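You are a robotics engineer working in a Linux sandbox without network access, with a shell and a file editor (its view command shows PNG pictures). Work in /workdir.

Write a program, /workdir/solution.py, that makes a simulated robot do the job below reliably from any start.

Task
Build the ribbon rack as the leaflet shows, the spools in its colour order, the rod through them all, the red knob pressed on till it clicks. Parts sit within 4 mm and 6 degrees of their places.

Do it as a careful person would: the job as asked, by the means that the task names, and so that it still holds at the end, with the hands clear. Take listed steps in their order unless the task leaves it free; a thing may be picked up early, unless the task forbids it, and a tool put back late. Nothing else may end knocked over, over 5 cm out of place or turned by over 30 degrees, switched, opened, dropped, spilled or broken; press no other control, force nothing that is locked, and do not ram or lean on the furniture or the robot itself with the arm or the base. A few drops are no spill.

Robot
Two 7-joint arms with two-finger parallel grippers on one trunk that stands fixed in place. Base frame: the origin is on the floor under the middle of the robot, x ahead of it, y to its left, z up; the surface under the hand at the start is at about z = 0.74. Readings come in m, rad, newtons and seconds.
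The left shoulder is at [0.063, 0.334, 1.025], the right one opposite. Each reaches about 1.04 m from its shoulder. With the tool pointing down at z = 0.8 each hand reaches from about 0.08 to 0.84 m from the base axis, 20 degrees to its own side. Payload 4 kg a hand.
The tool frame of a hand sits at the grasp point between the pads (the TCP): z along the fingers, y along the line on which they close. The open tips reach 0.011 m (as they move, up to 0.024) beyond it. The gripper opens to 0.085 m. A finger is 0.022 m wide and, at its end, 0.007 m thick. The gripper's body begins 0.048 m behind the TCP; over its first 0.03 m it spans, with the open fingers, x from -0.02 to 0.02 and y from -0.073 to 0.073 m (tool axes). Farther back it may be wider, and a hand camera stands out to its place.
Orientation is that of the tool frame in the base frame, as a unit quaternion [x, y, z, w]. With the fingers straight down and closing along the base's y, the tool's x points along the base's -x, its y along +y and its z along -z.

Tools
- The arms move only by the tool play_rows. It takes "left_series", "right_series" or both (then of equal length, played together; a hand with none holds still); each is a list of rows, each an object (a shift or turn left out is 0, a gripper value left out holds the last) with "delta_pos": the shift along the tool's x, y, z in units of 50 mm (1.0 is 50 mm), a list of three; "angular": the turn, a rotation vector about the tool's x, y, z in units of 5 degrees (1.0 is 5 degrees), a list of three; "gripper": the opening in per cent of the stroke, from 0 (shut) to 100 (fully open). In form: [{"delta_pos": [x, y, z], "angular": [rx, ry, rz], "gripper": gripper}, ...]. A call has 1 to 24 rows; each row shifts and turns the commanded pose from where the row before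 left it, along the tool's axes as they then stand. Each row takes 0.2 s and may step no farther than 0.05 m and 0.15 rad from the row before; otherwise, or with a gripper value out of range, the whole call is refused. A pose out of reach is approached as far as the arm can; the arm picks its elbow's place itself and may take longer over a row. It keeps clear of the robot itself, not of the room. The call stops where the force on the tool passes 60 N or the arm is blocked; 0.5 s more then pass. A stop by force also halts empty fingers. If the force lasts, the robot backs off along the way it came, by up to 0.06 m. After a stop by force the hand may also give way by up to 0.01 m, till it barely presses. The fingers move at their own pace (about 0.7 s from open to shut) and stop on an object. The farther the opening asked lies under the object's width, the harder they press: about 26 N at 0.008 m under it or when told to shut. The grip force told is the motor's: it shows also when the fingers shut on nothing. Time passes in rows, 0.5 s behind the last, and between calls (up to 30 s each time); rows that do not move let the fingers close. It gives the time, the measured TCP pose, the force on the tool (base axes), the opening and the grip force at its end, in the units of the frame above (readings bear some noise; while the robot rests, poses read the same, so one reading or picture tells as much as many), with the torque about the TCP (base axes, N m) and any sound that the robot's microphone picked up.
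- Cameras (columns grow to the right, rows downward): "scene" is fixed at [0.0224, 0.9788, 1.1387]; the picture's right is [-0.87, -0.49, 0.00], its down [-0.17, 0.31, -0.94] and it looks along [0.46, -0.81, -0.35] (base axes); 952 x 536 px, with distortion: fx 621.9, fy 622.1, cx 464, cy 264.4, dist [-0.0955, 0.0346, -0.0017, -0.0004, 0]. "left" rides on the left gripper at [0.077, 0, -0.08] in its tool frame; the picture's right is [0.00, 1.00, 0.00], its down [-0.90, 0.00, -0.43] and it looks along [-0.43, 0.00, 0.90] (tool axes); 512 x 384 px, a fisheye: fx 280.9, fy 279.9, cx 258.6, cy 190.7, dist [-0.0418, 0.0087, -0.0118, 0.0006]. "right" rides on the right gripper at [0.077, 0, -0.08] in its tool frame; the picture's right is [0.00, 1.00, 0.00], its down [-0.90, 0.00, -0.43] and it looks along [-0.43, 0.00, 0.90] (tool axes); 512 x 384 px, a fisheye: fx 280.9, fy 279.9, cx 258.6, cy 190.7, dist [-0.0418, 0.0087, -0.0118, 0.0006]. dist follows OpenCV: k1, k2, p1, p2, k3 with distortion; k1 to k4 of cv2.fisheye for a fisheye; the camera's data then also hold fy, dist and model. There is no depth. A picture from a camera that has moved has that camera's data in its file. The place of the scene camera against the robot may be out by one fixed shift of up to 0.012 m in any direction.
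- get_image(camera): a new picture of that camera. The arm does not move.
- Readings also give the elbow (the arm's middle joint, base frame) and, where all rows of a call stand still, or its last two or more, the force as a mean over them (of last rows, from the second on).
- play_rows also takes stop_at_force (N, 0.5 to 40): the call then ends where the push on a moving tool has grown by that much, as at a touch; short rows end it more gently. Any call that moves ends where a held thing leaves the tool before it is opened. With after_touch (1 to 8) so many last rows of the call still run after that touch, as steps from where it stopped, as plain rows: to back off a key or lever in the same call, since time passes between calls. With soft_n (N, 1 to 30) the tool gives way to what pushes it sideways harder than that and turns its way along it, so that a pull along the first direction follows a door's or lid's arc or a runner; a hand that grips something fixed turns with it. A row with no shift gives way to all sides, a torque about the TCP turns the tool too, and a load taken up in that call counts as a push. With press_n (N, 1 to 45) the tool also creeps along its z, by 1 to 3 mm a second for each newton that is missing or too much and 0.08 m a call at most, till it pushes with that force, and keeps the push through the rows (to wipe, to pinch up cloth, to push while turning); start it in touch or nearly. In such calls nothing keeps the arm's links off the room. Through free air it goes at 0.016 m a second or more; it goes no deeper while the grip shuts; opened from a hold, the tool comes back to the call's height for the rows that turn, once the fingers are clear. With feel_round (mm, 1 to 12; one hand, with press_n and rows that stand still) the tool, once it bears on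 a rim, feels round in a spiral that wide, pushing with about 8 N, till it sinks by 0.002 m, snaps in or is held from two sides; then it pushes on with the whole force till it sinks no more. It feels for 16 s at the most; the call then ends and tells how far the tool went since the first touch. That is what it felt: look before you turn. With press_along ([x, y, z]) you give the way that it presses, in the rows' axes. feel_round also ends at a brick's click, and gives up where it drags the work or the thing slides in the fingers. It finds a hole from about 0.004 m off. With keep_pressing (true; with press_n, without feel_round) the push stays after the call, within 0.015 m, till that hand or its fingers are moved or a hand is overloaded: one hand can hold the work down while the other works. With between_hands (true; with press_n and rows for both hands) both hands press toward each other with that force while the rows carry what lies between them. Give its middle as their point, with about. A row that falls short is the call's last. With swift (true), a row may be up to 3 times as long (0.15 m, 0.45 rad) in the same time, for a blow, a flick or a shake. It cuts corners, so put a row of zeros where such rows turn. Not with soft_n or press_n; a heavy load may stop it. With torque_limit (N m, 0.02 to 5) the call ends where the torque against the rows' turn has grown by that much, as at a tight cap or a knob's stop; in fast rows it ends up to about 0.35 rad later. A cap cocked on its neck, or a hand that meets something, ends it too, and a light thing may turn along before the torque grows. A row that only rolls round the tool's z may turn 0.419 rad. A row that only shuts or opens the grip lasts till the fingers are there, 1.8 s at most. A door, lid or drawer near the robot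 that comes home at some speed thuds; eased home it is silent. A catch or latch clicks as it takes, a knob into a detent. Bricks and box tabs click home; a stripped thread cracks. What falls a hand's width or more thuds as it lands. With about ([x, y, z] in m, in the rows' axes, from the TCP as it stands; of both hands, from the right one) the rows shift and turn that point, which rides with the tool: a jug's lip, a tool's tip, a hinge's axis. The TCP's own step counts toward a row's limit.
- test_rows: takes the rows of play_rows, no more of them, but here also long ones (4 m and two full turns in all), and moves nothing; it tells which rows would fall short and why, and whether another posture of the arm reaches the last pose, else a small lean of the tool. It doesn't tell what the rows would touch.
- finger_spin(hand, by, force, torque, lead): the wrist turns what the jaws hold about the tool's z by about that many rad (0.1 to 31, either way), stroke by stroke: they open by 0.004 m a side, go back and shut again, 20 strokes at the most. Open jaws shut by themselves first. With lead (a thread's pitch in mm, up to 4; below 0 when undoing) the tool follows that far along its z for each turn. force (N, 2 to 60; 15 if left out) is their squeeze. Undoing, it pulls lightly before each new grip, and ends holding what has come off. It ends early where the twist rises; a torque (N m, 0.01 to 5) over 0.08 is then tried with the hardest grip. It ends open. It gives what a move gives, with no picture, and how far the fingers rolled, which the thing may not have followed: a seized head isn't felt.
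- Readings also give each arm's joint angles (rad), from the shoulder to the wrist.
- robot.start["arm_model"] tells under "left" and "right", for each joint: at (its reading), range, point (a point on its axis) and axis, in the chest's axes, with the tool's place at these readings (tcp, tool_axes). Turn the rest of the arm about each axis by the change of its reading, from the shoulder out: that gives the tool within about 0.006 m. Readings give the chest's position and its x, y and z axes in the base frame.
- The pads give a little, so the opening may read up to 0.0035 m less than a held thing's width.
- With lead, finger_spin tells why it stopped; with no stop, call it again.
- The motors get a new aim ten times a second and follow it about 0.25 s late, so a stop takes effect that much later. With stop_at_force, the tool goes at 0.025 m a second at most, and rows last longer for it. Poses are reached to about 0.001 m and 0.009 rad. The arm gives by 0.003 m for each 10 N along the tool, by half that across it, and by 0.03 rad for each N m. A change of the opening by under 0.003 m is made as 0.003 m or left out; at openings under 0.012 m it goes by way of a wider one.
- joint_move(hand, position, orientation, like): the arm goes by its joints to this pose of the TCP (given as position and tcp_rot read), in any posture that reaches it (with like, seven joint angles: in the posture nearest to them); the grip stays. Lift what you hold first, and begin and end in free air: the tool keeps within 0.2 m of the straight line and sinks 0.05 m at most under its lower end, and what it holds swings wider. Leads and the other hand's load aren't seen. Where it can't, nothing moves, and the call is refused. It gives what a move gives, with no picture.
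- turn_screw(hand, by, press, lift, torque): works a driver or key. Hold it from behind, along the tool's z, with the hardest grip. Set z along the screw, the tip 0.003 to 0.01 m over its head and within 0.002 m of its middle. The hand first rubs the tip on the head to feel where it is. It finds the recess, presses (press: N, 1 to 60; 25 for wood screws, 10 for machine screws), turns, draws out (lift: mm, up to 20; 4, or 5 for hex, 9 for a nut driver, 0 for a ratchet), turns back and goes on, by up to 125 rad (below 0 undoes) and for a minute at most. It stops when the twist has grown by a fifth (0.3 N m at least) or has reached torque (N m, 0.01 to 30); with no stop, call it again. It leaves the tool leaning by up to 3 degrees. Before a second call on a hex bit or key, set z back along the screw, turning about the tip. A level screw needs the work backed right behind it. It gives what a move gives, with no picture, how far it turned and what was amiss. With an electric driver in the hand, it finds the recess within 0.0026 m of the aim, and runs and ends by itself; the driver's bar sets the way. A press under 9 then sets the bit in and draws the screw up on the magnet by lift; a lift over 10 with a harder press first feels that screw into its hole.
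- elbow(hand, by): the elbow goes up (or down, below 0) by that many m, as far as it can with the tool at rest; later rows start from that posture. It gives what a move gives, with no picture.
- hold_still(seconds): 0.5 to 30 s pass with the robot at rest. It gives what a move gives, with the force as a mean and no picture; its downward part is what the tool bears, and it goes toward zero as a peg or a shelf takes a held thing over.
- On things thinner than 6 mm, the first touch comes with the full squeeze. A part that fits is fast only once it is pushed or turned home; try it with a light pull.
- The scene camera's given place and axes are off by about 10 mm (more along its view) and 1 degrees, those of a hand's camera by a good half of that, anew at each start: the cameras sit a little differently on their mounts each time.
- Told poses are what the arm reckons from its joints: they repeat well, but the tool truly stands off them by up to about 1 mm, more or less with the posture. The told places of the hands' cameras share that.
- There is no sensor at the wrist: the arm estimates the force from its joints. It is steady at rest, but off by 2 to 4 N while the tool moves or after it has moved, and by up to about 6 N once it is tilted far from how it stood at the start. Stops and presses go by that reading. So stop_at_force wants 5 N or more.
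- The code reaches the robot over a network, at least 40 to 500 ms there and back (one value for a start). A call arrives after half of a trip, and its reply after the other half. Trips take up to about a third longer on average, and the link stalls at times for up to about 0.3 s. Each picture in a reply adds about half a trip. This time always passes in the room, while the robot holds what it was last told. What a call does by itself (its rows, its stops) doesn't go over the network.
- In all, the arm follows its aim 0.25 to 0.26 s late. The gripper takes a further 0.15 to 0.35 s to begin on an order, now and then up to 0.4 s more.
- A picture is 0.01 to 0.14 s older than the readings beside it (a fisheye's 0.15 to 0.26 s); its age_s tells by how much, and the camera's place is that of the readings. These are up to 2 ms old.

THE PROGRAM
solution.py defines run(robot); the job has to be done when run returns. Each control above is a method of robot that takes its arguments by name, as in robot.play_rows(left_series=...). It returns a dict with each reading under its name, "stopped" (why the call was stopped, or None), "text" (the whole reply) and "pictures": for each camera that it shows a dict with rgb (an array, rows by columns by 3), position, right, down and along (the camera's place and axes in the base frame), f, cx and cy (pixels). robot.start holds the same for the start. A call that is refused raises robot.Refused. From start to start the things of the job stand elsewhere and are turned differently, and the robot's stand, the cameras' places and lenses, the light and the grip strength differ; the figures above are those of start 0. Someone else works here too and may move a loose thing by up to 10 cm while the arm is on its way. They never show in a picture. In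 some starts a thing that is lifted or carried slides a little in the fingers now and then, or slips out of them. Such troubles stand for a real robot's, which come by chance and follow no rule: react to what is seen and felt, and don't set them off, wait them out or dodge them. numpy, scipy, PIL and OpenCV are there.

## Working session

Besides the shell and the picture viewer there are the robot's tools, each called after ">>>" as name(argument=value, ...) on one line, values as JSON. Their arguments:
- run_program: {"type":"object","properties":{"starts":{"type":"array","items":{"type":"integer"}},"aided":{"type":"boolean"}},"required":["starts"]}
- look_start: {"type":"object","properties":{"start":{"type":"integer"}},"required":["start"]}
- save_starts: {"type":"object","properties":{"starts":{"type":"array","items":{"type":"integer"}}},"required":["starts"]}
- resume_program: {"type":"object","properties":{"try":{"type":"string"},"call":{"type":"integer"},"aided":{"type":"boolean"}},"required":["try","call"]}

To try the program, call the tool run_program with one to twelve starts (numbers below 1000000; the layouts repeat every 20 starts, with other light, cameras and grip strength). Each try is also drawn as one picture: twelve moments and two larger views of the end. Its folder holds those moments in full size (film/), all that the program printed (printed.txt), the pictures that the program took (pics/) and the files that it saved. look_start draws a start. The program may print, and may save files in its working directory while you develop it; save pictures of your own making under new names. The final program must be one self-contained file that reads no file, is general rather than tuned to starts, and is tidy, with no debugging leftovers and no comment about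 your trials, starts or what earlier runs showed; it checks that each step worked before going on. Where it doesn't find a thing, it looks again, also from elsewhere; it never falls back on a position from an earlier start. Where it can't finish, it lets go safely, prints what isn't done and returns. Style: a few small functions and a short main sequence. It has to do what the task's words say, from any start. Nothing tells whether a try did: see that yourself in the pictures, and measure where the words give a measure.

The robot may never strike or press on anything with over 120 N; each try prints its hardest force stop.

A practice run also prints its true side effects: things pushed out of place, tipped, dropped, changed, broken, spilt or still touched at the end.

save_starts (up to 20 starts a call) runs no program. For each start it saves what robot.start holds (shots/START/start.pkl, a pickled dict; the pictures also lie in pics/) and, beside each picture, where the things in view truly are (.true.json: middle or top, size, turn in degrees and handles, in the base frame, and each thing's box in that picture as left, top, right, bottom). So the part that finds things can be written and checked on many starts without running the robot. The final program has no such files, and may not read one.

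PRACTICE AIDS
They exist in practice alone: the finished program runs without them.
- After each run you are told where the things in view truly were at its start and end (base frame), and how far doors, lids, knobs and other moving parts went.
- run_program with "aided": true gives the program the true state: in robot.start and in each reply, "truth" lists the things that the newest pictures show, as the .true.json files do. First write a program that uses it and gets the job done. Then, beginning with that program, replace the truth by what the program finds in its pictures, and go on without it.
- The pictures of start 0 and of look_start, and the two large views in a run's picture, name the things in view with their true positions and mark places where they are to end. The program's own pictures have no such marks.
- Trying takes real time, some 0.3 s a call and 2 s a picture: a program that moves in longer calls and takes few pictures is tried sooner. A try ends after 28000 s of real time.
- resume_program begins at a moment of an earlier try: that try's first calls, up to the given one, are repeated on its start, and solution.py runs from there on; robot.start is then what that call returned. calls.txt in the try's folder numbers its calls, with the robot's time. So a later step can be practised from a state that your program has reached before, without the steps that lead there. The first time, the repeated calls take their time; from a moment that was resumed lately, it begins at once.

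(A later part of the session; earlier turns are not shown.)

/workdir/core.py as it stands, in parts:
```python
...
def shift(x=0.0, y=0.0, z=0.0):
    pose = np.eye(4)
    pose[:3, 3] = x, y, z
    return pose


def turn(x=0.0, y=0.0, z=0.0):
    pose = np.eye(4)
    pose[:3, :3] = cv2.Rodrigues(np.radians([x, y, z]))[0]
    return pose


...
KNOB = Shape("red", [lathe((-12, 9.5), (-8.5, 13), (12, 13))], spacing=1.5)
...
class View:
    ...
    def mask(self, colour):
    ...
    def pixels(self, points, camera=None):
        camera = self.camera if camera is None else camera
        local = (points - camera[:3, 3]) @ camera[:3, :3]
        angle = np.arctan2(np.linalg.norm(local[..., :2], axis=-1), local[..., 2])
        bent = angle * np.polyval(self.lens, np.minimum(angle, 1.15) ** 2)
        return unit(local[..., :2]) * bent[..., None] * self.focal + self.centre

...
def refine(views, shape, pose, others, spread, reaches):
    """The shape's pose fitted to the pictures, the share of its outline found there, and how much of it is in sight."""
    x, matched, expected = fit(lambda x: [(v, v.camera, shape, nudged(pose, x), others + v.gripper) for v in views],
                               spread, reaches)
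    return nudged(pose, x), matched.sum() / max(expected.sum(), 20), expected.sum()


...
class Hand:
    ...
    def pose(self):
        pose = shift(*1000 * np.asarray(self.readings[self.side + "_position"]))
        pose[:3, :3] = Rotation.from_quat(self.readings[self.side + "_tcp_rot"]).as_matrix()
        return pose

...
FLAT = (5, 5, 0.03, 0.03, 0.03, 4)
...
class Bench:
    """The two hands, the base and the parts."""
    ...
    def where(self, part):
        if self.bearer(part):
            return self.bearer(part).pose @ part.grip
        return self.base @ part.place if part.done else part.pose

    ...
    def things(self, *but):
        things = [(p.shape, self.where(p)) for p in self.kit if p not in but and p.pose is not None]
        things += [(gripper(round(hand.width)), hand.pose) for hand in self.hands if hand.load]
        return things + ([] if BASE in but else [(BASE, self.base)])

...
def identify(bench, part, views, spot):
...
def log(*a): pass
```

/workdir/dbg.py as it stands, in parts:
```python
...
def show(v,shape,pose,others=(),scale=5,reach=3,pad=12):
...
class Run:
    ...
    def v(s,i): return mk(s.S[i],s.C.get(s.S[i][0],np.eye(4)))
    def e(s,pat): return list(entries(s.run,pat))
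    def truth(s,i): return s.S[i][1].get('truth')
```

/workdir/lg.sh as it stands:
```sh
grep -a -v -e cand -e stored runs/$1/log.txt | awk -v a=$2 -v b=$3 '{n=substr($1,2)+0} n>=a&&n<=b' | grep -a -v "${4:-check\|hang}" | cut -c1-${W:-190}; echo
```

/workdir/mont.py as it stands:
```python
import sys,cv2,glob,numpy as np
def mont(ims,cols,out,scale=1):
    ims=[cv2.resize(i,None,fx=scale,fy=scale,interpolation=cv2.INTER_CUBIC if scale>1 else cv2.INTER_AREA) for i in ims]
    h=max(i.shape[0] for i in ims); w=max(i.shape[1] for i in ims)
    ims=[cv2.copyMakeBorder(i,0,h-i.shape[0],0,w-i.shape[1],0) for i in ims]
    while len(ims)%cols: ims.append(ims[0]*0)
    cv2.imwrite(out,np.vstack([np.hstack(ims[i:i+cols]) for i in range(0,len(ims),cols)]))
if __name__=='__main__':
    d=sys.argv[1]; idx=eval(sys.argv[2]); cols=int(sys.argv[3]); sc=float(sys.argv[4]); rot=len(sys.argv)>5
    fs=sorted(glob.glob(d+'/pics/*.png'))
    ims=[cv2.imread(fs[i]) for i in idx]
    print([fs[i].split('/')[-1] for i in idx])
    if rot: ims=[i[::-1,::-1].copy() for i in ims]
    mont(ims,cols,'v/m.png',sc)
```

```bash
cd /workdir && sh lg.sh 028_start64 405 683 | grep -v -e cand -e check -e pull | cut -c1-230
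```

```text
#407 p107 bore 12.00 0.33 <334.7 -181.4 765.0 h5.35>{red end k [336, -181, 765] y97.0 t90} [-0.09 1 0]
#407 p107 grasp knob 0.87 right True 16 [4.96 0.64 -0] -82.62 [-0 -4.66 18.94]
#409 p108 pick knob 0.93 55 [0.44 -0.04 0 0.29] <334.6 -180.4 765.0 h7.68>{red end k [336, -181, 765] y97.0 t90}
#411 p109 pick knob 1.00 51 [0.23 -0.69 0 -0.58] <334.9 -181.0 765.0 h7.10>{red end k [336, -181, 765] y97.0 t90}
#414 p109 gripped right 25.80 [0.67 -0.14 0 0.1 0.28 -0.53]
#417 p109 TROUBLE fit_part knob it slipped out of the fingers |red end kno [486, -64, 752] y-81.0 t0
#419 p110 base 0.92 107 [0.29 -0.39 0.06] <474.8 62.7 754.0 h2.96>{ribbon ra [477, 62, 754] y-87.0 t0}
#425 p113 identify knob 0.60 <484.1 -64.7 750.8 h0.74>{red end k [486, -64, 752] y-81.0 t0} [-0.01 0.99 0.11]
#427 p114 bore 12.00 0.98 <484.1 -64.7 750.8 h0.74>{red end k [486, -64, 752] y-81.0 t0} [-0.01 0.99 0.11]
#427 p114 grasp knob 13.88 right True 16 [1.2 0.02 -0] 90.74 [-0 -4.66 18.94]
#430 p115 pick knob 0.51 71 [-0.68 -0.52 -0.06 1.03] <484.8 -64.1 750.8 h-178.23>{red end k [486, -64, 752] y-81.0 t0}
#432 p116 pick knob 0.44 70 [-0.39 -1.31 -0.14 0.74] <485.1 -62.8 750.8 h-177.48>{red end k [486, -64, 752] y-81.0 t0}
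#433 p116 TROUBLE fit_part knob it is not where it was |red end kno [486, -64, 752] y-81.0 t0
#436 p117 base 0.90 104 [0.04 0.01 -0.04] <474.8 62.7 754.0 h2.92>{ribbon ra [477, 62, 754] y-87.0 t0}
#442 p120 identify knob 0.44 <484.1 -63.6 754.0 h-87.57>{red end k [486, -64, 752] y-81.0 t0} [0.97 0.04 -0.23]
#448 p123 identify knob 0.58 <481.9 -63.6 749.8 h-3.97>{red end k [486, -64, 752] y-81.0 t0} [0.07 0.97 0.25]
#450 p124 bore 12.00 0.95 <481.9 -63.6 749.8 h-3.97>{red end k [486, -64, 752] y-81.0 t0} [0.07 0.97 0.25]
#450 p124 grasp knob 36.55 right True 16 [10.11 14.34 -0] 88.59 [-0 -4.66 18.94]
#453 p125 pick knob 0.40 67 [-1.61 -9.84 -2.2 0.24] <483.6 -53.6 749.8 h176.28>{red end k [486, -64, 752] y-81.0 t0}
#453 p125 TROUBLE fit_part knob it is not where it was |red end kno [486, -64, 752] y-81.0 t0
#455 p126 base 0.89 105 [0.05 0.14 -0.15] <474.9 62.8 754.0 h2.78>{ribbon ra [477, 62, 754] y-87.0 t0}
#461 p129 identify knob 0.40 <484.5 -63.0 755.2 h5.66>{red end k [486, -64, 752] y-81.0 t0} [-0.1 0.99 -0.07]
#467 p132 identify knob 0.62 <482.4 -63.0 751.9 h59.77>{red end k [486, -64, 752] y-81.0 t0} [-0.37 0.22 -0.9]
#469 p133 bore -12.00 1.19 <483.4 -62.8 751.9 h59.45>{red end k [486, -64, 752] y-81.0 t0} [-0.37 0.22 -0.9]
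#469 p133 grasp knob 166.58 right False 7 [12.86 22.07 -0] -90.23 [0 -20.52 0]
#471 p134 pick knob 0.69 54 [-0.39 0.22 0.76 -0.05] <481.6 -63.4 751.9 h59.65>{red end k [486, -64, 752] y-81.0 t0}
#473 p135 pick knob 0.56 45 [-0.41 -0.29 -0.46 0.08] <482.2 -63.8 751.9 h59.88>{red end k [486, -64, 752] y-81.0 t0}
#477 p135 gripped right 27.70 [0.27 0.1 -4.64 -0.28 0.35 0.13]
#491 p138 identify knob 0.71 <333.8 59.2 754.7 h155.42>{red end k [336, 60, 752] y-107.0 t0} [-0.14 -0.31 -0.94]
#494 p139 bore -12.00 1.01 <334.2 62.0 754.7 h154.90>{red end k [336, 60, 752] y-107.0 t0} [-0.15 -0.31 -0.94]
#494 p139 grasp knob 69.42 left False 16 [-0.02 0.01 0] 65.42 [-7.02 -19.28 0]
#497 p140 pick knob 0.64 66 [-0.4 0.14 -0.89 -0] <334.5 58.5 754.7 h156.10>{red end k [336, 60, 752] y-107.0 t0}
#499 p141 pick knob 0.63 67 [0.14 -0.05 0.18 -0] <334.4 58.7 754.7 h156.57>{red end k [336, 60, 752] y-107.0 t0}
#502 p141 gripped left 25.50 [0.42 -0.22 0.25 0.1 0.04 0.66]
#506 p141 grasp knob 23.52 right True 16 [25.28 -2.12 0] 109.37 [-0 -4.66 18.94]
#508 p142 pick knob 0.27 49 [4.72 -1.72 0.03 -0.54] <424.7 12.9 910.2 h-157.94>{red end k [428, 11, 909] y3.0 t60}
#510 p143 pick knob 0.25 40 [3.46 -2.77 -0.79 -0.56] <425.5 14.5 910.2 h-157.96>{red end k [428, 11, 909] y3.0 t60}
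#514 p143 gripped right 25.80 [1.45 -1.28 -1.7 -0.51 0.25 0.44]
#526 p143 gripped left 25.50 [-0.08 -0 -0.5 -0.2 0.06 0.04]
#527 p144 measure knob [-1.59 -1.02 0.21 0.09 1.28 -0.39] [0.82 0.53 -3.11] [39 0 22 0] [43 6 46 0] [1.08 1.1 0.76 -1.28 -0.05 -0.4]
#558 p144 pressed False 21.84 [2.23 8.31 -2.78 -1.94 0.25 -0.24] <477.3 -43.3 780.7 h-0.57>{red end k [478, -47, 779] y-179.0 t86}
#586 p144 TROUBLE fit_part knob it did not click on |guide bar [522, 65, 782] y91.0 t6; rack end [475, -32, 789] y-88.0 t9; blue spool [473, 21, 786] y-11.0 t93; purple spoo [473, -8, 788] y
#592 p145 base 0.85 107 [-1.13 -1.99 2.39] <474.6 61.4 754.0 h2.05>{ribbon ra [475, 63, 754] y-88.0 t0}
#595 p145 TROUBLE fit_part knob it slipped out of the fingers |guide bar [522, 65, 782] y91.0 t6; rack end [475, -32, 789] y-88.0 t9; blue spool [473, 21, 786] y-11.0 t93; purple spoo [473, 
#597 p146 base 0.94 99 [-0.97 2.14 0.39] <473.5 63.5 754.0 h2.44>{ribbon ra [475, 63, 754] y-88.0 t0}
#603 p149 identify knob 0.96 <578.7 -46.4 752.6 h-10.25>{red end k [579, -50, 752] y132.0 t0} [0.06 0.31 -0.95]
#605 p150 bore -12.00 1.04 <577.5 -50.1 752.6 h-10.60>{red end k [579, -50, 752] y132.0 t0} [0.06 0.31 -0.95]
#605 p150 grasp knob 70.79 left False 16 [-1.64 0.3 0] 79.75 [7.02 -19.28 0]
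#608 p151 pick knob 0.94 48 [-2.8 -0.93 -0.33 -0] <578.5 -49.3 752.6 h-10.30>{red end k [579, -50, 752] y132.0 t0}
#610 p152 pick knob 0.71 63 [-2.76 -0.91 -0.48 -0] <578.6 -49.3 752.6 h-10.56>{red end k [579, -50, 752] y132.0 t0}
#614 p152 gripped left 25.50 [0.47 -0.16 -0.17 0.02 0.28 -0.01]
#617 p152 grasp knob 24.97 right True 16 [24.89 1.61 -0] 70.03 [-0 -4.66 18.94]
#619 p153 pick knob 0.72 29 [0.45 -2.5 -1.42 1.49] <431.0 15.0 910.2 h158.58>{red end k [431, 12, 910] y-149.0 t60}
#621 p154 pick knob 0.55 31 [-0.72 -2.29 -1.08 1.68] <432.0 14.3 910.2 h158.79>{red end k [431, 12, 910] y-149.0 t60}
#624 p154 gripped right 27.00 [0.82 0.59 -0.55 0.05 0.16 -0.37]
#635 p154 gripped left 25.50 [0.29 0.28 -0.1 -0.17 -0.1 0.53]
#636 p155 measure knob [-3.03 -0.7 0.37 0.06 -0.3 -0.24] [-0.41 -0.32 0.06] [41 3 45 0] [42 4 53 0] [0.75 3.05 1 0.3 -0.04 -0.24]
#658 p155 pressed True 16.53 [1.33 2.75 1.07 -1.08 0.29 -0.22] <479.3 -48.9 784.6 h2.28>{red end k [480, -50, 783] y3.0 t89}
#680 p156 base 0.95 99 [0.28 0.31 -0.17] <473.4 63.5 754.0 h2.33>{ribbon ra [475, 63, 754] y-88.0 t0}
#683 p158 VERDICT   1282.40 ['thud416', 'thud594', 'snap658'] rac:1.1 gui:0.7 rac:0.7 gui:1.3 pin:2.6 ora:2.6 yel:0.9 gre:0.9 blu:1.7 pur:0.9 spo:1.8 red:1.6 |
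```

```bash
cd /workdir && cat pv.py && cat dbg.py && python pv.py 028_start62 "[100,108,110,111,117,119,120,126,129]" 3 1
```

```text
# pv.py RUN "idx list" cols scale : montage of the program's own shots (p-index)
import sys,pickle,cv2,numpy as np
from mont import mont
import glob
run=glob.glob('runs/%s*'%sys.argv[1])[0]
S=pickle.load(open(run+'/shots.pkl','rb'))
ims=[]
for i in eval(sys.argv[2]):
    h,r,l=S[i]; im=np.asarray(r['pictures'][h]['rgb'],np.uint8)[...,::-1].copy()
    cv2.putText(im,'p%d %s'%(i,h[0]),(4,16),0,0.55,(0,0,255),2); ims.append(im)
mont(ims,int(sys.argv[3]),'v/m.png',float(sys.argv[4]))
from core import *
import pickle
from mont import mont
np.set_printoptions(precision=2,suppress=True,linewidth=170)
def draw(view,items,camera=None,scale=3,crop=None,others=()):
    camera=view.camera if camera is None else camera
    im=cv2.resize(np.clip(view.rgb[...,::-1],0,255).astype(np.uint8),None,fx=scale,fy=scale,interpolation=cv2.INTER_CUBIC)
    for shape,pose in items:
        P,px,n,cs=outline(view,camera,shape,pose,[o for o in others if o[0] is not shape])
        for u,v in px: cv2.circle(im,(int(round((u+.5)*scale-.5)),int(round((v+.5)*scale-.5))),1,(0,255,0),-1)
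    if crop: im=im[crop[1]*scale:crop[3]*scale,crop[0]*scale:crop[2]*scale]
    return im
def toolpose(l,h):
    T=shift(*np.array(l[h+'_position'])*1000);T[:3,:3]=Rotation.from_quat(l[h+'_tcp_rot']).as_matrix();return T
def mk(shot,c=np.eye(4)):
    h,r,l=shot; return View(r['pictures'][h],colour_cast(r['pictures'][h]),c,toolpose(l,h),l[h+'_grip_width']*1000)
def rect(view,pose,axes,ur,vr,w=0.0,s=6,grid=10):
    """picture laid on a plane of the pose's frame; axes e.g. (1,2): u along y, v along z"""
    u,v=np.meshgrid(np.arange(ur[0],ur[1],1/s),np.arange(vr[1],vr[0],-1/s))
    P=np.zeros(u.shape+(3,))+w; P[...,axes[0]]=u; P[...,axes[1]]=v
    im=cv2.remap(view.rgb,*view.pixels(carry(pose,P)).astype(np.float32).transpose(2,0,1),cv2.INTER_CUBIC)
    im=np.ascontiguousarray(np.clip(255*(im.clip(0,255)/255)**0.7,0,255).astype(np.uint8)[...,::-1])
    for a in range(int(np.ceil(ur[0]/grid))*grid,ur[1],grid):
        for b in range(int(np.ceil(vr[0]/grid))*grid,vr[1],grid): cv2.circle(im,(int((a-ur[0])*s),int((vr[1]-b)*s)),1,(255,255,0),-1)
        cv2.putText(im,str(a),(int((a-ur[0])*s)-8,12),0,0.4,(0,0,255),1)
    for b in range(int(np.ceil(vr[0]/grid))*grid,vr[1],grid): cv2.putText(im,str(b),(0,int((vr[1]-b)*s)+4),0,0.4,(0,0,255),1)
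    return im
def load(run):
    import glob
    return pickle.load(open(glob.glob('runs/%s'%run)[0]+'/shots.pkl','rb'))
def show(v,shape,pose,others=(),scale=5,reach=3,pad=12):
    P,px,n,cs=outline(v,v.camera,shape,pose,list(others)+v.gripper)
    im=cv2.resize(np.clip(255*(v.rgb[...,::-1]/255)**0.7,0,255).astype(np.uint8),None,fx=scale,fy=scale,interpolation=cv2.INTER_CUBIC)
    if len(P):
        w,g=find_edges(v,px,n,cs,reach)
        for (u,w_),c in [(p,(0,255,0)) for p in px]+[(p,(0,0,255)) for p in (px+w[:,None]*n)[g]]:
            cv2.circle(im,(int(round((u+.5)*scale-.5)),int(round((w_+.5)*scale-.5))),1,c,-1)
    q=v.pixels(carry(pose,shape.corners)); lo=np.clip(q.min(0)-pad,0,[490,360]).astype(int)*scale; hi=np.maximum(q.max(0)+pad,20).astype(int)*scale
    return im[lo[1]:hi[1],lo[0]:hi[0]]
def corr(run):
    import re
    out={}
    for l in open('runs/%s/log.txt'%run):
        m=re.search(r'calib (\w+) \[([^\]]*)\]',l)
        if m: out[m.group(1)]=nudge([float(a) for a in m.group(2).split()])
    return out
def entries(run,pat):
    import re
    for l in open('runs/%s/log.txt'%run):
        if pat in l:
            m=re.search(r'<([-\d.]+) ([-\d.]+) ([-\d.]+) h([-\d.]+)>',l); a=[float(x) for x in m.groups()] if m else [0]*4
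            yield int(l.split()[1][1:]),shift(*a[:3])@turn(z=a[3]),l
class Run:
    def __init__(s,run): s.S=load(run); s.C=corr(run); s.run=run
    def v(s,i): return mk(s.S[i],s.C.get(s.S[i][0],np.eye(4)))
    def e(s,pat): return list(entries(s.run,pat))
    def truth(s,i): return s.S[i][1].get('truth')
```

View /workdir/v/m.png

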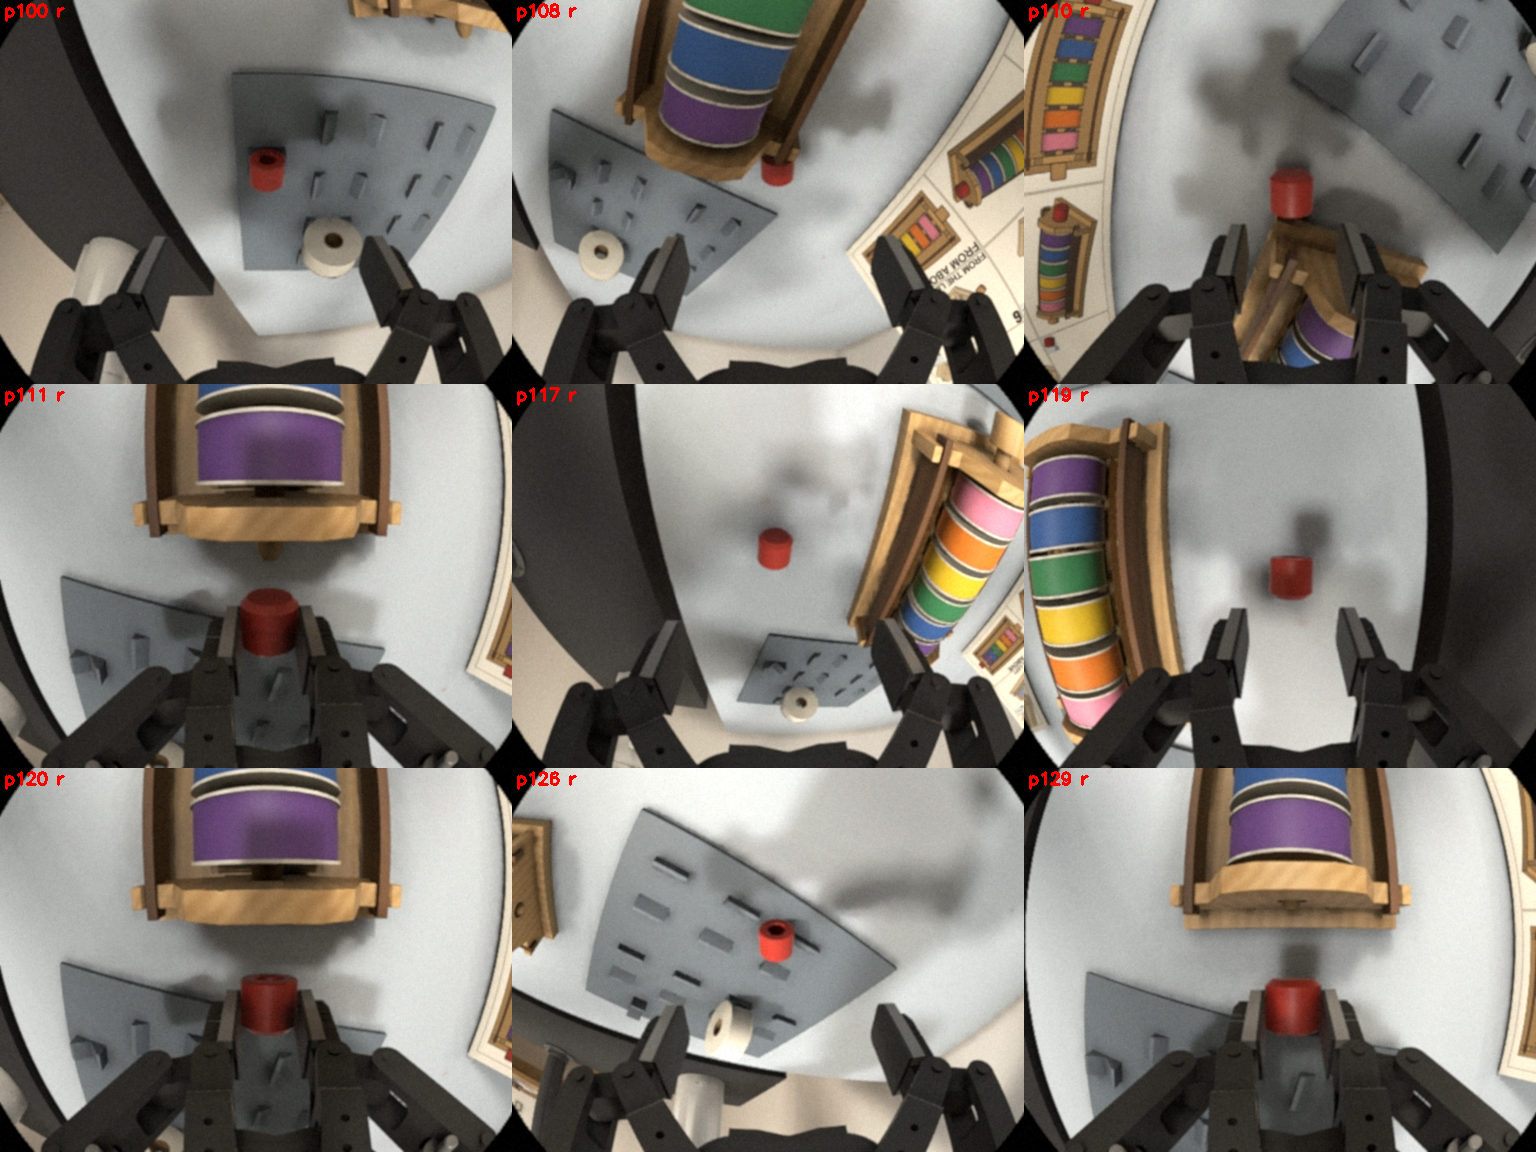

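```bash
cd /workdir && python pv.py 028_start64 "[111,112,113,114,139,142,143,144,155]" 3 1; grep -a -v picture runs/028_start62/trace.txt | awk '$1>=446 && $1<=494 && $3=="r"' | cut -c1-130 | awk '{print $1,$4,$5,$6,$11,$12,$13}' | head -30;  grep -a -v picture runs/028_start61/trace.txt | awk '$1>=398 && $1<=426 && $3=="r"' | awk '{print $1,$4,$5,$6,$11,$12,$13}'; grep -a pressed runs/028_start61/log.txt
```

```text
446 [432.3 -116.6 800.6] F[-1.9, 0.0, 0.5]
447 [432.9 -115.2 800.5] F[-1.1, 0.3, -0.3]
448 [431.7 -115.7 800.4] F[-1.3, -0.1, -0.7]
449 [432.5 -116.6 800.6] F[-1.2, 0.2, -1.0]
450 [432.5 -116.6 800.5] F[-1.2, 0.1, -1.0]
451 [432.4 -106.9 800.7] F[-1.5, -1.9, 0.6]
452 [432.3 -106 800.6] F[0.0, -3.8, 1.0]
454 [433 -107.3 800.4] F[-0.2, -7.1, -0.1]
456 [433.1 -107.8 800.5] F[-0.3, -12.2, 0.8]
458 [433.1 -107.8 800.4] F[0.3, -14.0, 1.2]
460 [433.1 -107.8 800.4] F[0.3, -17.1, 1.9]
462 [433 -107.5 800.2] F[0.6, -19.9, 1.7]
464 [433.3 -107.1 799.7] F[0.7, -21.4, 0.4]
466 [433 -106.5 799.1] F[1.7, -23.7, 1.9]
468 [433 -106.3 798.9] F[2.2, -25.1, 2.0]
470 [432.1 -98.7 798.6] F[1.6, -16.5, -0.4]
472 [432.4 -97.4 799] F[0.8, -18.6, -0.9]
474 [432 -96.7 799] F[1.0, -19.4, -1.2]
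476 [432.2 -95.7 798.8] F[-0.5, -21.4, -0.9]
478 [432 -94.8 798.7] F[0.0, -23.3, -0.9]
480 [431.8 -94.9 798.1] F[0.0, -26.6, -1.1]
482 [432 -94.5 798.3] F[0.3, -28.3, -0.9]
484 [432.1 -92.3 797.8] F[0.9, -28.8, -0.2]
486 [432.2 -90.7 797.8] F[1.3, -28.8, -0.6]
488 [431.5 -87.9 797.8] F[2.3, -28.0, -0.6]
490 [431.6 -86.6 797.9] F[1.9, -28.1, -0.4]
492 [431.7 -85.3 798] F[1.5, -29.4, -0.4]
494 [431.4 -85.5 797.9] F[2.2, -26.1, -1.0]
398 [540.4 -80.6 871.8] F[-2.1, -0.6, 0.4]
399 [541.8 -80.8 802.8] F[-1.3, -1.2, 2.5]
407 [543 -75.9 802] F[-0.5, -0.2, 2.6]
408 [542.6 -69.2 801.1] F[-1.4, -0.2, 1.0]
409 [543.3 -68.3 801.4] F[-1.9, -0.1, 1.3]
410 [543.2 -68.4 801.4] F[-1.9, -0.1, 1.4]
411 [542.8 -48.3 802.2] F[-2.7, -2.8, 2.6]
412 [542.9 -47.1 802.2] F[-1.7, -4.5, 2.3]
414 [543.6 -46.8 802.2] F[-1.7, -6.5, 3.8]
416 [543.7 -46.6 802.2] F[-1.7, -9.0, 4.2]
418 [544 -46.3 802.2] F[-3.0, -11.3, 4.8]
420 [544.5 -45.9 802.3] F[-3.5, -13.1, 6.1]
422 [544.5 -45.8 802.3] F[-3.0, -15.0, 6.4]
424 [544.3 -44.9 802.3] F[-4.7, -17.4, 8.4]
426 [544.6 -45.6 802] F[-3.3, -14.9, 6.0]
#425 p99 pressed True 17.22 [1.04 1.31 0.42 -0.63 0.1 -0.62] <543.5 -43.0 783.9 h-1.51>{red end k [545, -42, 783] y-109.0 t89}
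```

View /workdir/v/m.png

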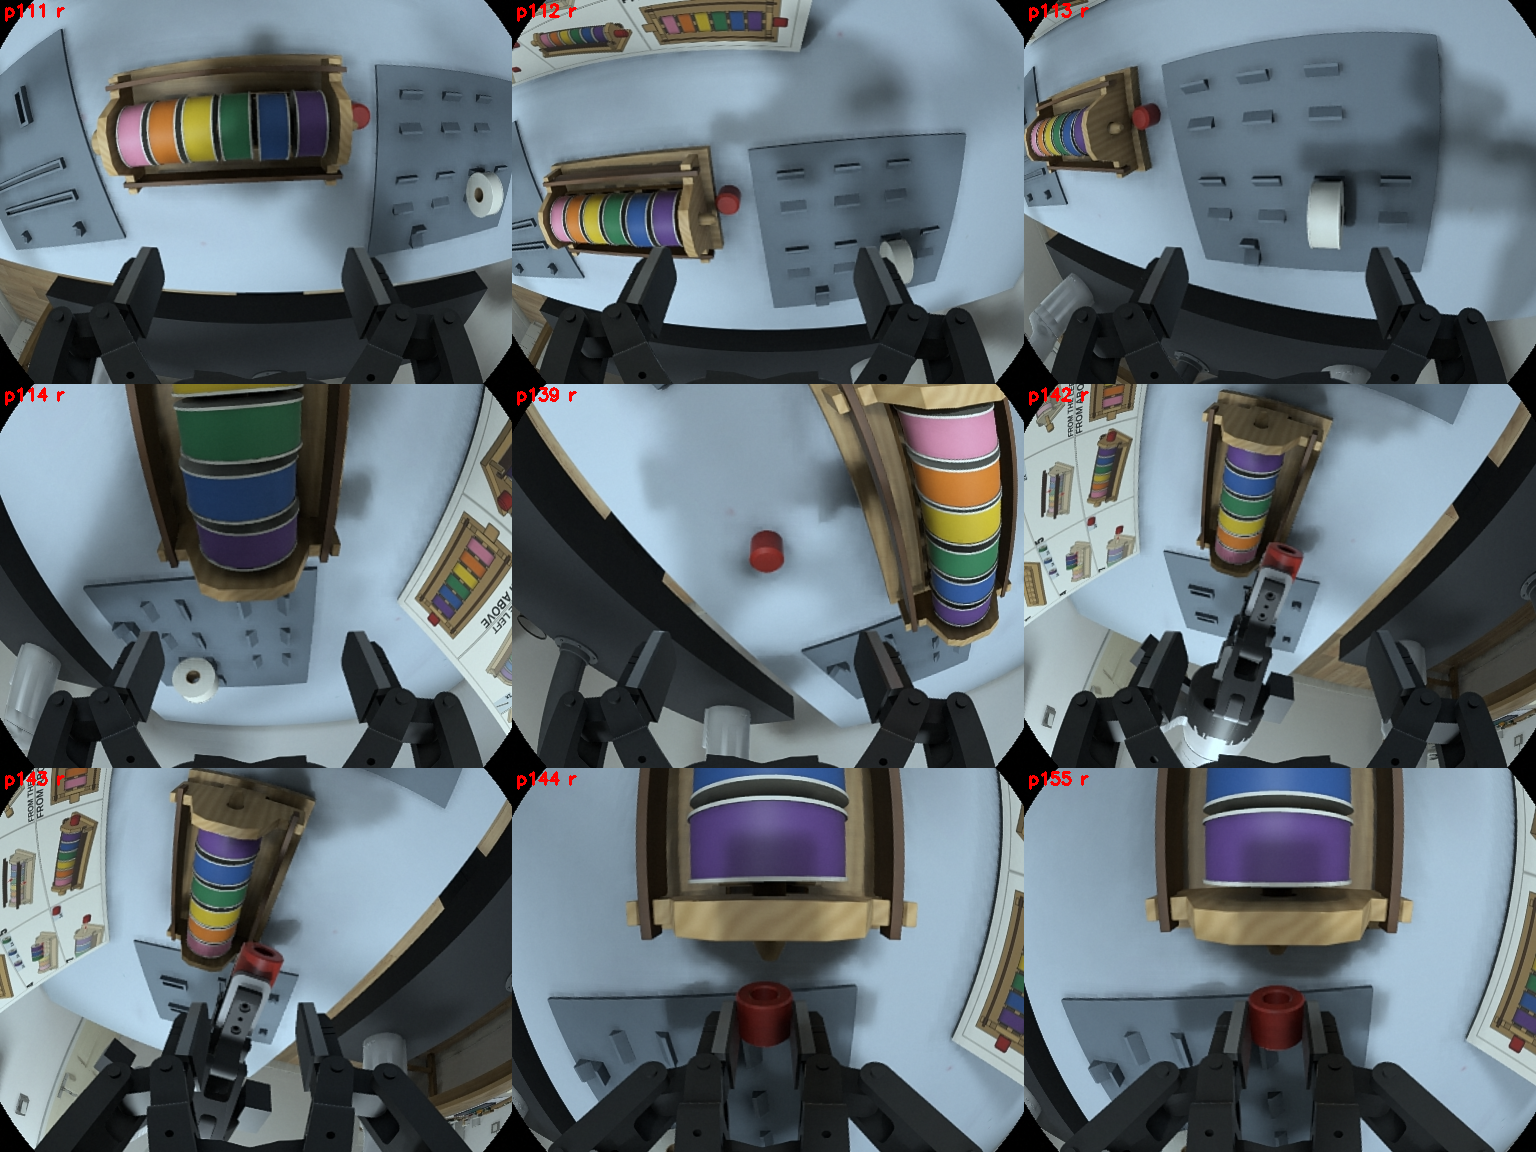

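```bash
cd /workdir && grep -a "#586" runs/028_start64/log.txt; grep -a -v picture runs/028_start64/trace.txt | awk '$1>=534 && $1<=595' | awk '{print $1,$3,$4,$5,$6,$11,$12,$13,$14,$15,$16,$17,$18}' | awk '$2=="r" || $1>583'; grep -a pull runs/028_start64/log.txt | head -14 | awk '{printf "%s/%s ", $4,$5}'; echo; grep -a -h "measure knob" runs/02[18]*/log.txt | cut -d']' -f2-4
```

```text
#586 p144 TROUBLE fit_part knob it did not click on |guide bar [522, 65, 782] y91.0 t6; rack end [475, -32, 789] y-88.0 t9; blue spool [473, 21, 786] y-11.0 t93; purple spoo [473, -8, 788] y-165.0 t87; spool rod [472, 69, 787] y-11.0 t87; red end kno [476, -69, 781] y-180.0 t88
535 r [476 -52.9 802.2] F[-1.5, -2.2, -1.3] w0.0251    
537 r [476.1 -52.1 802] F[-0.8, -3.4, -0.6] w0.0251    
539 r [476.4 -51.2 802] F[-0.6, -5.4, -1.1] w0.0251    
541 r [476.4 -50.4 801.5] F[-0.2, -8.1, -1.3] w0.0251    
543 r [476.2 -50.1 801.6] F[-1.4, -10.1, -1.9] w0.0251    
545 r [476.3 -50 801.2] F[-1.2, -12.1, -1.0] w0.0251    
547 r [477.4 -49.4 801.2] F[-2.9, -14.9, -0.6] w0.0251    
549 r [477.5 -48.9 800.7] F[-2.5, -16.6, -0.4] w0.0251    
551 r [477.6 -49.1 800.3] F[-2.1, -18.7, -0.1] w0.0251    
553 r [477.8 -48.7 800.4] F[-1.6, -20.4, -0.2] w0.0251    
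555 r [478.1 -48.4 800.4] F[-1.3, -22.9, 0.2] w0.0251    
557 r [478.4 -45.6 800.7] F[-0.1, -21.3, -0.4] w0.0251    
559 r [478.4 -46.2 800.8] F[0.9, -19.0, 0.4] w0.0251    
561 r [478.3 -48 801.6] F[0.4, -16.2, -0.1] w0.0251    
563 r [478 -48.7 801.6] F[-0.4, -14.1, 0.3] w0.0251    
565 r [477.5 -49.7 801.8] F[-0.5, -10.8, -0.1] w0.0251    
567 r [476.1 -50.1 801.8] F[-0.2, -6.3, -0.2] w0.0251    
569 r [476.2 -50.6 802.3] F[-0.9, -3.3, -0.5] w0.0251    
571 r [476.3 -51.1 802.9] F[-1.9, -0.3, 0.9] w0.0251    
573 r [476.1 -54.2 802.6] F[-1.6, -0.8, 0.0] w0.0251    
575 r [475.6 -56.9 802.7] F[-1.3, 1.2, 1.0] w0.0251    
577 r [476.5 -60.4 802.8] F[-1.2, 0.8, 0.2] w0.0251    
579 r [476 -63 803.1] F[-1.2, 0.8, 0.2] w0.0251    
581 r [476 -66.3 802.8] F[-1.2, 1.9, 0.6] w0.0251    
583 r [475.7 -69.2 803.6] F[-0.9, 0.8, -0.4] w0.0251    
584 l [468.9 181.5 796] F[0.3, -0.1, 2.2] w0.0251    
585 l [468.9 181.7 795.8] F[-0.4, -1.1, 1.3] w0.0331    
586 l [468.1 202.6 852.5] F[-1.2, -2.0, 1.2] w0.0331    
587 r [476.3 -84.7 804] F[-1.3, 1.6, 0.0] w0.0251    
588 r [475.2 -85.3 872.8] F[0.3, 0.9, 0.9] w0.0251    
589 r [490.5 -240.4 989.7] F[-0.8, 0.8, 0.7] w0.0251    
590 l [467.3 202.8 862.4] F[-1.0, -1.7, 2.0] w0.0331    
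591 l [426.5 157.8 904.2] F[-0.5, 0.3, 1.8] w0.0851    
593 l [490 360.7 989.8] F[-1.1, -1.1, 1.4] w0.0851    
594 r [418.1 -99.9 933.9] F[-1.3, 1.1, -0.5] w0.0 ['heard: thud', 'stopped in
595 r [418 -99.9 934] F[-0.5, 2.0, -0.9] w0.03    
20.85/7.75 17.75/6.20 14.70/5.66 11.15/4.84 7.05/4.61 3.36/4.50 -0.19/4.07 0.86/0.67 -0.39/-2.24 -0.40/-5.33 -1.44/-8.13 -0.84/-11.43 -0.70/-14.04 14.59/1.98 
 [-0.09 -0.43 0] [48 6 44 0] [48 7 54 0
 [0.67 -0.63 0.2] [32 6 36 0] [45 7 54 0
 [0.58 -0.45 0.29] [31 9 39 0] [45 10 47 0
 [0.26 -0.84 -0] [46 6 34 0] [49 8 57 0
 [0.41 -0.6 -0.13] [35 9 39 0] [45 10 51 0
 [-0.36 -0.82 0.19] [52 5 42 0] [54 8 55 0
 [0.25 -0.75 -0.19] [36 7 43 0] [44 9 53 0
 [0.71 -0.4 -0.07] [49 6 48 0] [59 8 54 0
 [0.79 -0.6 -0.04] [51 3 34 0] [52 4 55 0
 [0.95 -0.43 0.27] [46 7 37 0] [46 18 43 0
 [-0.56 -0.79 0.05] [42 8 44 0] [42 9 52 0
 [0.51 -1.08 -0.06] [37 6 45 0] [43 7 56 0
 [0.79 -1.02 -0.07] [43 5 38 0] [50 7 54 0
 [-0.89 -0.93 -0.02] [48 5 35 0] [49 7 49 0
 [0.81 -0.63 0.2] [42 9 33 0] [42 12 44 0
 [0.5 -0.47 0.05] [31 6 48 0] [45 7 53 0
 [-0.75 -0.22 0.28] [32 7 48 0] [44 7 53 0
 [-0.51 0.41 0.3] [6 5 32 0] [34 6 57 0
 [1.16 -0.73 0.21] [43 7 38 0] [43 8 49 0
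 [0.82 0.53 -3.11] [39 0 22 0] [43 6 46 0
 [-0.41 -0.32 0.06] [41 3 45 0] [42 4 53 0
 [0.53 -0.61 0.02] [36 8 47 0] [44 8 54 0
 [-0.05 -0.06 0.02] [45 9 28 0] [45 13 34 0
 [-0.08 -0.42 0.02] [48 5 36 0] [49 5 53 0
```

```bash
cd /workdir && python pv.py 028_start56 "[12,20,21,22,23,19]" 3 1; grep -a -e cand -e identify -e " base" runs/028_start56/log.txt | awk '{n=substr($1,2)+0} n>=53&&n<=62' | cut -c1-170
```

```text
#56 p20 base 0.92 230 [0.03 0.1 -0.07] <488.6 10.3 754.0 h3.14>{ribbon ra [488, 11, 754] y-87.0 t0}
```

View /workdir/v/m.png

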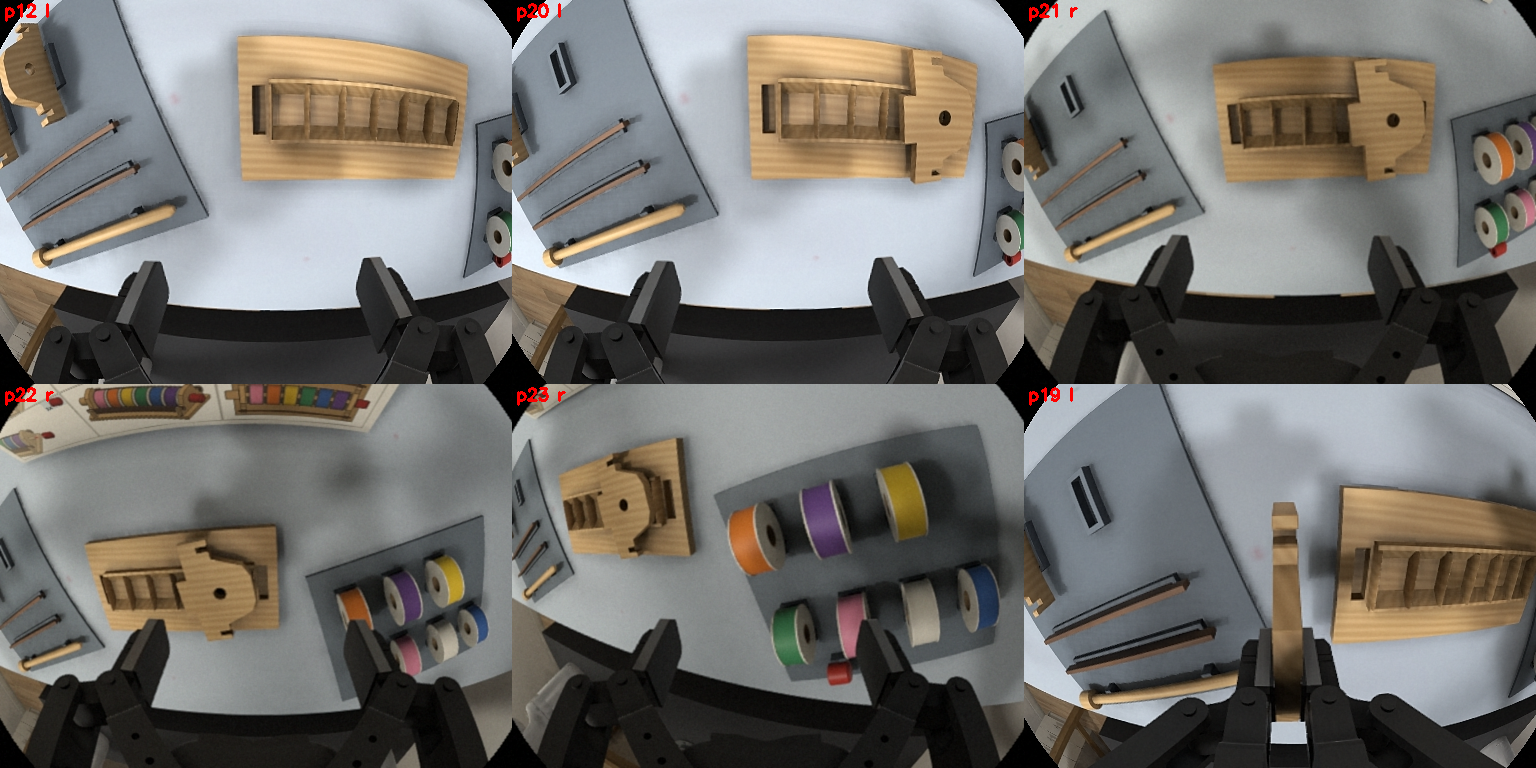

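```bash
cd /workdir && cat > t50.py <<'E'
from dbg import *
import glob,re,os
for d in sorted(glob.glob('runs/0*')):
    if not os.path.exists(d+'/shots.pkl') or not os.path.exists(d+'/log.txt'): continue
    L=open(d+'/log.txt',errors='ignore').read()
    ends=set(re.findall(r'rack end \[(\d+), (-?\d+), (76\d|77[0-8])\] y\S+ t(\d+)',L))
    ends=[e for e in ends if 45<int(e[3])<135 and int(e[1])<290]
    ks=[(int(l.split()[1][1:]),l) for l in L.split('\n') if 'identify knob' in l and ', 765]' not in l and 'None' not in l]
    if ends: print(d,'END',ends)
    for p,l in ks: print(d,l[:140])
E
python t50.py | cut -c6-170
```

```text
014_start1 END [('559', '41', '774', '90'), ('559', '40', '774', '90')]
015_start10 END [('424', '118', '774', '90')]
015_start14 END [('457', '72', '774', '90'), ('457', '71', '774', '90')]
019_start32 END [('385', '17', '767', '90'), ('385', '26', '768', '90')]
019_start34 #588 p169 identify knob 0.86 <399.7 -112.7 758.4 h-8.84>{red end k [400, -112, 759] y179.0 t88} [0.15 0.99 -0.07]
020_start39 #761 p201 identify knob 0.90 <462.8 -63.9 753.7 h150.25>{red end k [462, -64, 752] y-105.0 t0} [-0.04 -0.06 -1]
020_start45 #462 p118 identify knob 0.93 <338.8 -165.9 760.9 h42.83>{red end k [338, -164, 759] y-137.0 t90} [-0.68 0.73 -0.03]
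028_start56 END [('494', '-38', '774', '90')]
028_start62 #421 p107 identify knob 0.91 <490.7 -103.0 753.4 h-156.47>{red end k [491, -105, 753] y23.0 t90} [0.4 -0.92 0.02]
028_start62 #544 p116 identify knob 0.93 <283.1 14.1 754.6 h3.96>{red end k [282, 15, 753] y-1.0 t90} [-0.07 0.98 -0.21]
028_start62 #653 p125 identify knob 0.89 <464.7 -291.7 759.2 h116.29>{red end k [462, -293, 759] y-64.0 t90} [-0.89 -0.44 0.1]
028_start62 #766 p133 identify knob 0.88 <289.9 -1.4 755.2 h81.62>{red end k [289, -1, 753] y-179.0 t90} [-0.19 0.03 -0.98]
028_start64 #425 p113 identify knob 0.60 <484.1 -64.7 750.8 h0.74>{red end k [486, -64, 752] y-81.0 t0} [-0.01 0.99 0.11]
028_start64 #442 p120 identify knob 0.44 <484.1 -63.6 754.0 h-87.57>{red end k [486, -64, 752] y-81.0 t0} [0.97 0.04 -0.23]
028_start64 #448 p123 identify knob 0.58 <481.9 -63.6 749.8 h-3.97>{red end k [486, -64, 752] y-81.0 t0} [0.07 0.97 0.25]
028_start64 #461 p129 identify knob 0.40 <484.5 -63.0 755.2 h5.66>{red end k [486, -64, 752] y-81.0 t0} [-0.1 0.99 -0.07]
028_start64 #467 p132 identify knob 0.62 <482.4 -63.0 751.9 h59.77>{red end k [486, -64, 752] y-81.0 t0} [-0.37 0.22 -0.9]
028_start64 #491 p138 identify knob 0.71 <333.8 59.2 754.7 h155.42>{red end k [336, 60, 752] y-107.0 t0} [-0.14 -0.31 -0.94]
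028_start64 #603 p149 identify knob 0.96 <578.7 -46.4 752.6 h-10.25>{red end k [579, -50, 752] y132.0 t0} [0.06 0.31 -0.95]
```

```bash
cd /workdir && cat > t51.py <<'E'
from dbg import *
import core,re,sys
class FR:
    def __init__(s,l): s.start=l
def bench_at(R,p,done=0):
    b=Bench(FR(R.S[p][2]))
    es=[e for e in R.e(' base ')+R.e('calib') if e[0]<=p and '<' in e[2] and 'TROUBLE' not in e[2]]
    b.base=max(es,key=lambda e:e[0])[1]; b.first_base=shift(*b.base[:3,3])
    for q in b.parts[:done]: q.done=True; q.pose=b.where(q)
    for q in b.kit: q.last=b.base
    return b
def tr(R,p,name,near=None):
    T=[t for i in range(p-2,p+1) for t in R.truth(i) if name in t['name']]
    if near is not None: T=sorted(T,key=lambda t:np.linalg.norm(np.array(t['centre'])*1000-near))
    return T[0]
KN=[('019_start34',169),('020_start39',201),('020_start45',118)]+[('028_start62',p) for p in (107,116,125,133)]+[('028_start64',p) for p in (113,120,123,129,132,138,149)]
if __name__=='__main__':
    for run,p in KN:
        R=Run(run); b=bench_at(R,p,11); t=tr(R,p,'knob'); c=np.array(t['centre'])*1000
        k=b.knob; k.last=shift(*c+(10,-20,60)); views=[R.v(i) for i in range(p-2,p+1)]
        t0=time.process_time(); identify(b,k,views,c)
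        print(run,p,'tilt',t['tilt'],'yaw',t['yaw'],None if k.pose is None else (k.pose[:3,3]-c,k.pose[:3,1],round(refine(views,KNOB,k.pose,b.things(k),FLAT,(2,))[1],2),bool(k.holder)),'%.1fs'%(time.process_time()-t0))
E
OMP_NUM_THREADS=1 python t51.py | sed 's/array//g; s/np.float64//g'
```

```text
019_start34 169 tilt 88 yaw 179.0 (([-0.24, -0.72, -0.61]), ([ 0.15,  0.99, -0.07]), (0.85), False) 1.6s
020_start39 201 tilt 0 yaw -105.0 (([0.88, 0.19, 1.74]), ([-0.02, -0.01, -1.  ]), (0.9), False) 0.7s
020_start45 118 tilt 90 yaw -137.0 (([ 0.77, -1.9 ,  1.9 ]), ([-0.7 ,  0.71, -0.1 ]), (0.93), False) 0.9s
028_start62 107 tilt 90 yaw 23.0 (([-0.32,  2.13,  0.36]), ([ 0.41, -0.91, -0.07]), (0.94), False) 1.3s
028_start62 116 tilt 90 yaw -1.0 (([ 1.02, -0.95,  1.52]), ([0.04, 0.99, 0.13]), (0.9), False) 1.7s
028_start62 125 tilt 90 yaw -64.0 (([2.79, 1.35, 0.26]), ([-0.89, -0.44,  0.09]), (0.88), False) 1.1s
028_start62 133 tilt 90 yaw -179.0 (([ 0.91, -0.42,  2.17]), ([-0.18,  0.03, -0.98]), (0.89), False) 1.0s
028_start64 113 tilt 0 yaw -81.0 (([-1.73, -0.45, -1.26]), ([0.02, 0.99, 0.14]), (0.62), False) 2.3s
028_start64 120 tilt 0 yaw -81.0 None 2.0s
028_start64 123 tilt 0 yaw -81.0 (([-2.16,  0.49, -2.26]), ([ 0.16, -0.09,  0.98]), (0.77), False) 1.9s
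028_start64 129 tilt 0 yaw -81.0 (([-2.32,  0.05,  1.08]), ([-0.27,  0.11, -0.96]), (0.6), False) 2.1s
028_start64 132 tilt 0 yaw -81.0 (([-3.05,  0.93,  0.12]), ([-0.3 ,  0.16, -0.94]), (0.63), False) 1.8s
028_start64 138 tilt 0 yaw -107.0 (([-2.92, -0.58,  2.17]), ([-0.28, -0.19, -0.94]), (0.62), False) 1.4s
028_start64 149 tilt 0 yaw 132.0 (([ 0.36,  3.79, -1.71]), ([ 0.14,  0.24, -0.96]), (0.97), False) 1.2s
```

```bash
cd /workdir && cat > t52.py <<'E'
from t51 import *
ims=[]
for run,p in [('028_start62',133),('028_start64',113),('028_start64',138),('028_start64',149)]:
    R=Run(run); b=bench_at(R,p,11); t=tr(R,p,'knob'); c=np.array(t['centre'])*1000
    pose=shift(*c)@(turn(x=-90) if t['tilt']==0 else turn(z=t['yaw']))
    views=[R.v(i) for i in range(p-2,p+1)]
    pose,sh,n=refine(views,KNOB,pose,b.things(b.knob),(3,3,3,.03,.03,8),(5,3,2,2)); print(run,p,pose[:3,3]-c,sh,n)
    for v in views:
        im=show(v,KNOB,pose,b.things(b.knob),scale=5,pad=8); ims.append(cv2.resize(im,(240,240)))
    for v in views:
        q=v.pixels(c).astype(int); m=v.mask('red')[q[1]-24:q[1]+24,q[0]-24:q[0]+24]; ims.append(cv2.resize(np.uint8(np.dstack([m]*3)*255),(240,240),interpolation=0))
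mont(ims,6,'v/m.png',1)
E
OMP_NUM_THREADS=1 python t52.py
```

```text
028_start62 133 [0.68 0.56 0.71] 0.9802955665024631 203
028_start64 113 [-0.97  0.28  1.43] 0.7441860465116279 172
028_start64 138 [-1.45  0.43  2.05] 0.7729468599033816 207
028_start64 149 [-0.8   1.08  1.46] 0.8208955223880597 67Traceback (most recent call last):
  File "/workdir/t52.py", line 11, in <module>
    q=v.pixels(c).astype(int); m=v.mask('red')[q[1]-24:q[1]+24,q[0]-24:q[0]+24]; ims.append(cv2.resize(np.uint8(np.dstack([m]*3)*255),(240,240),interpolation=0))
                                                                                            ~~~~~~~~~~^^^^^^^^^^^^^^^^^^^^^^^^^^^^^^^^^^^^^^^^^^^^^^^^^^^^^^^^^^
cv2.error: OpenCV(4.12.0) /io/opencv/modules/imgproc/src/resize.cpp:4208: error: (-215:Assertion failed) !ssize.empty() in function 'resize'
```

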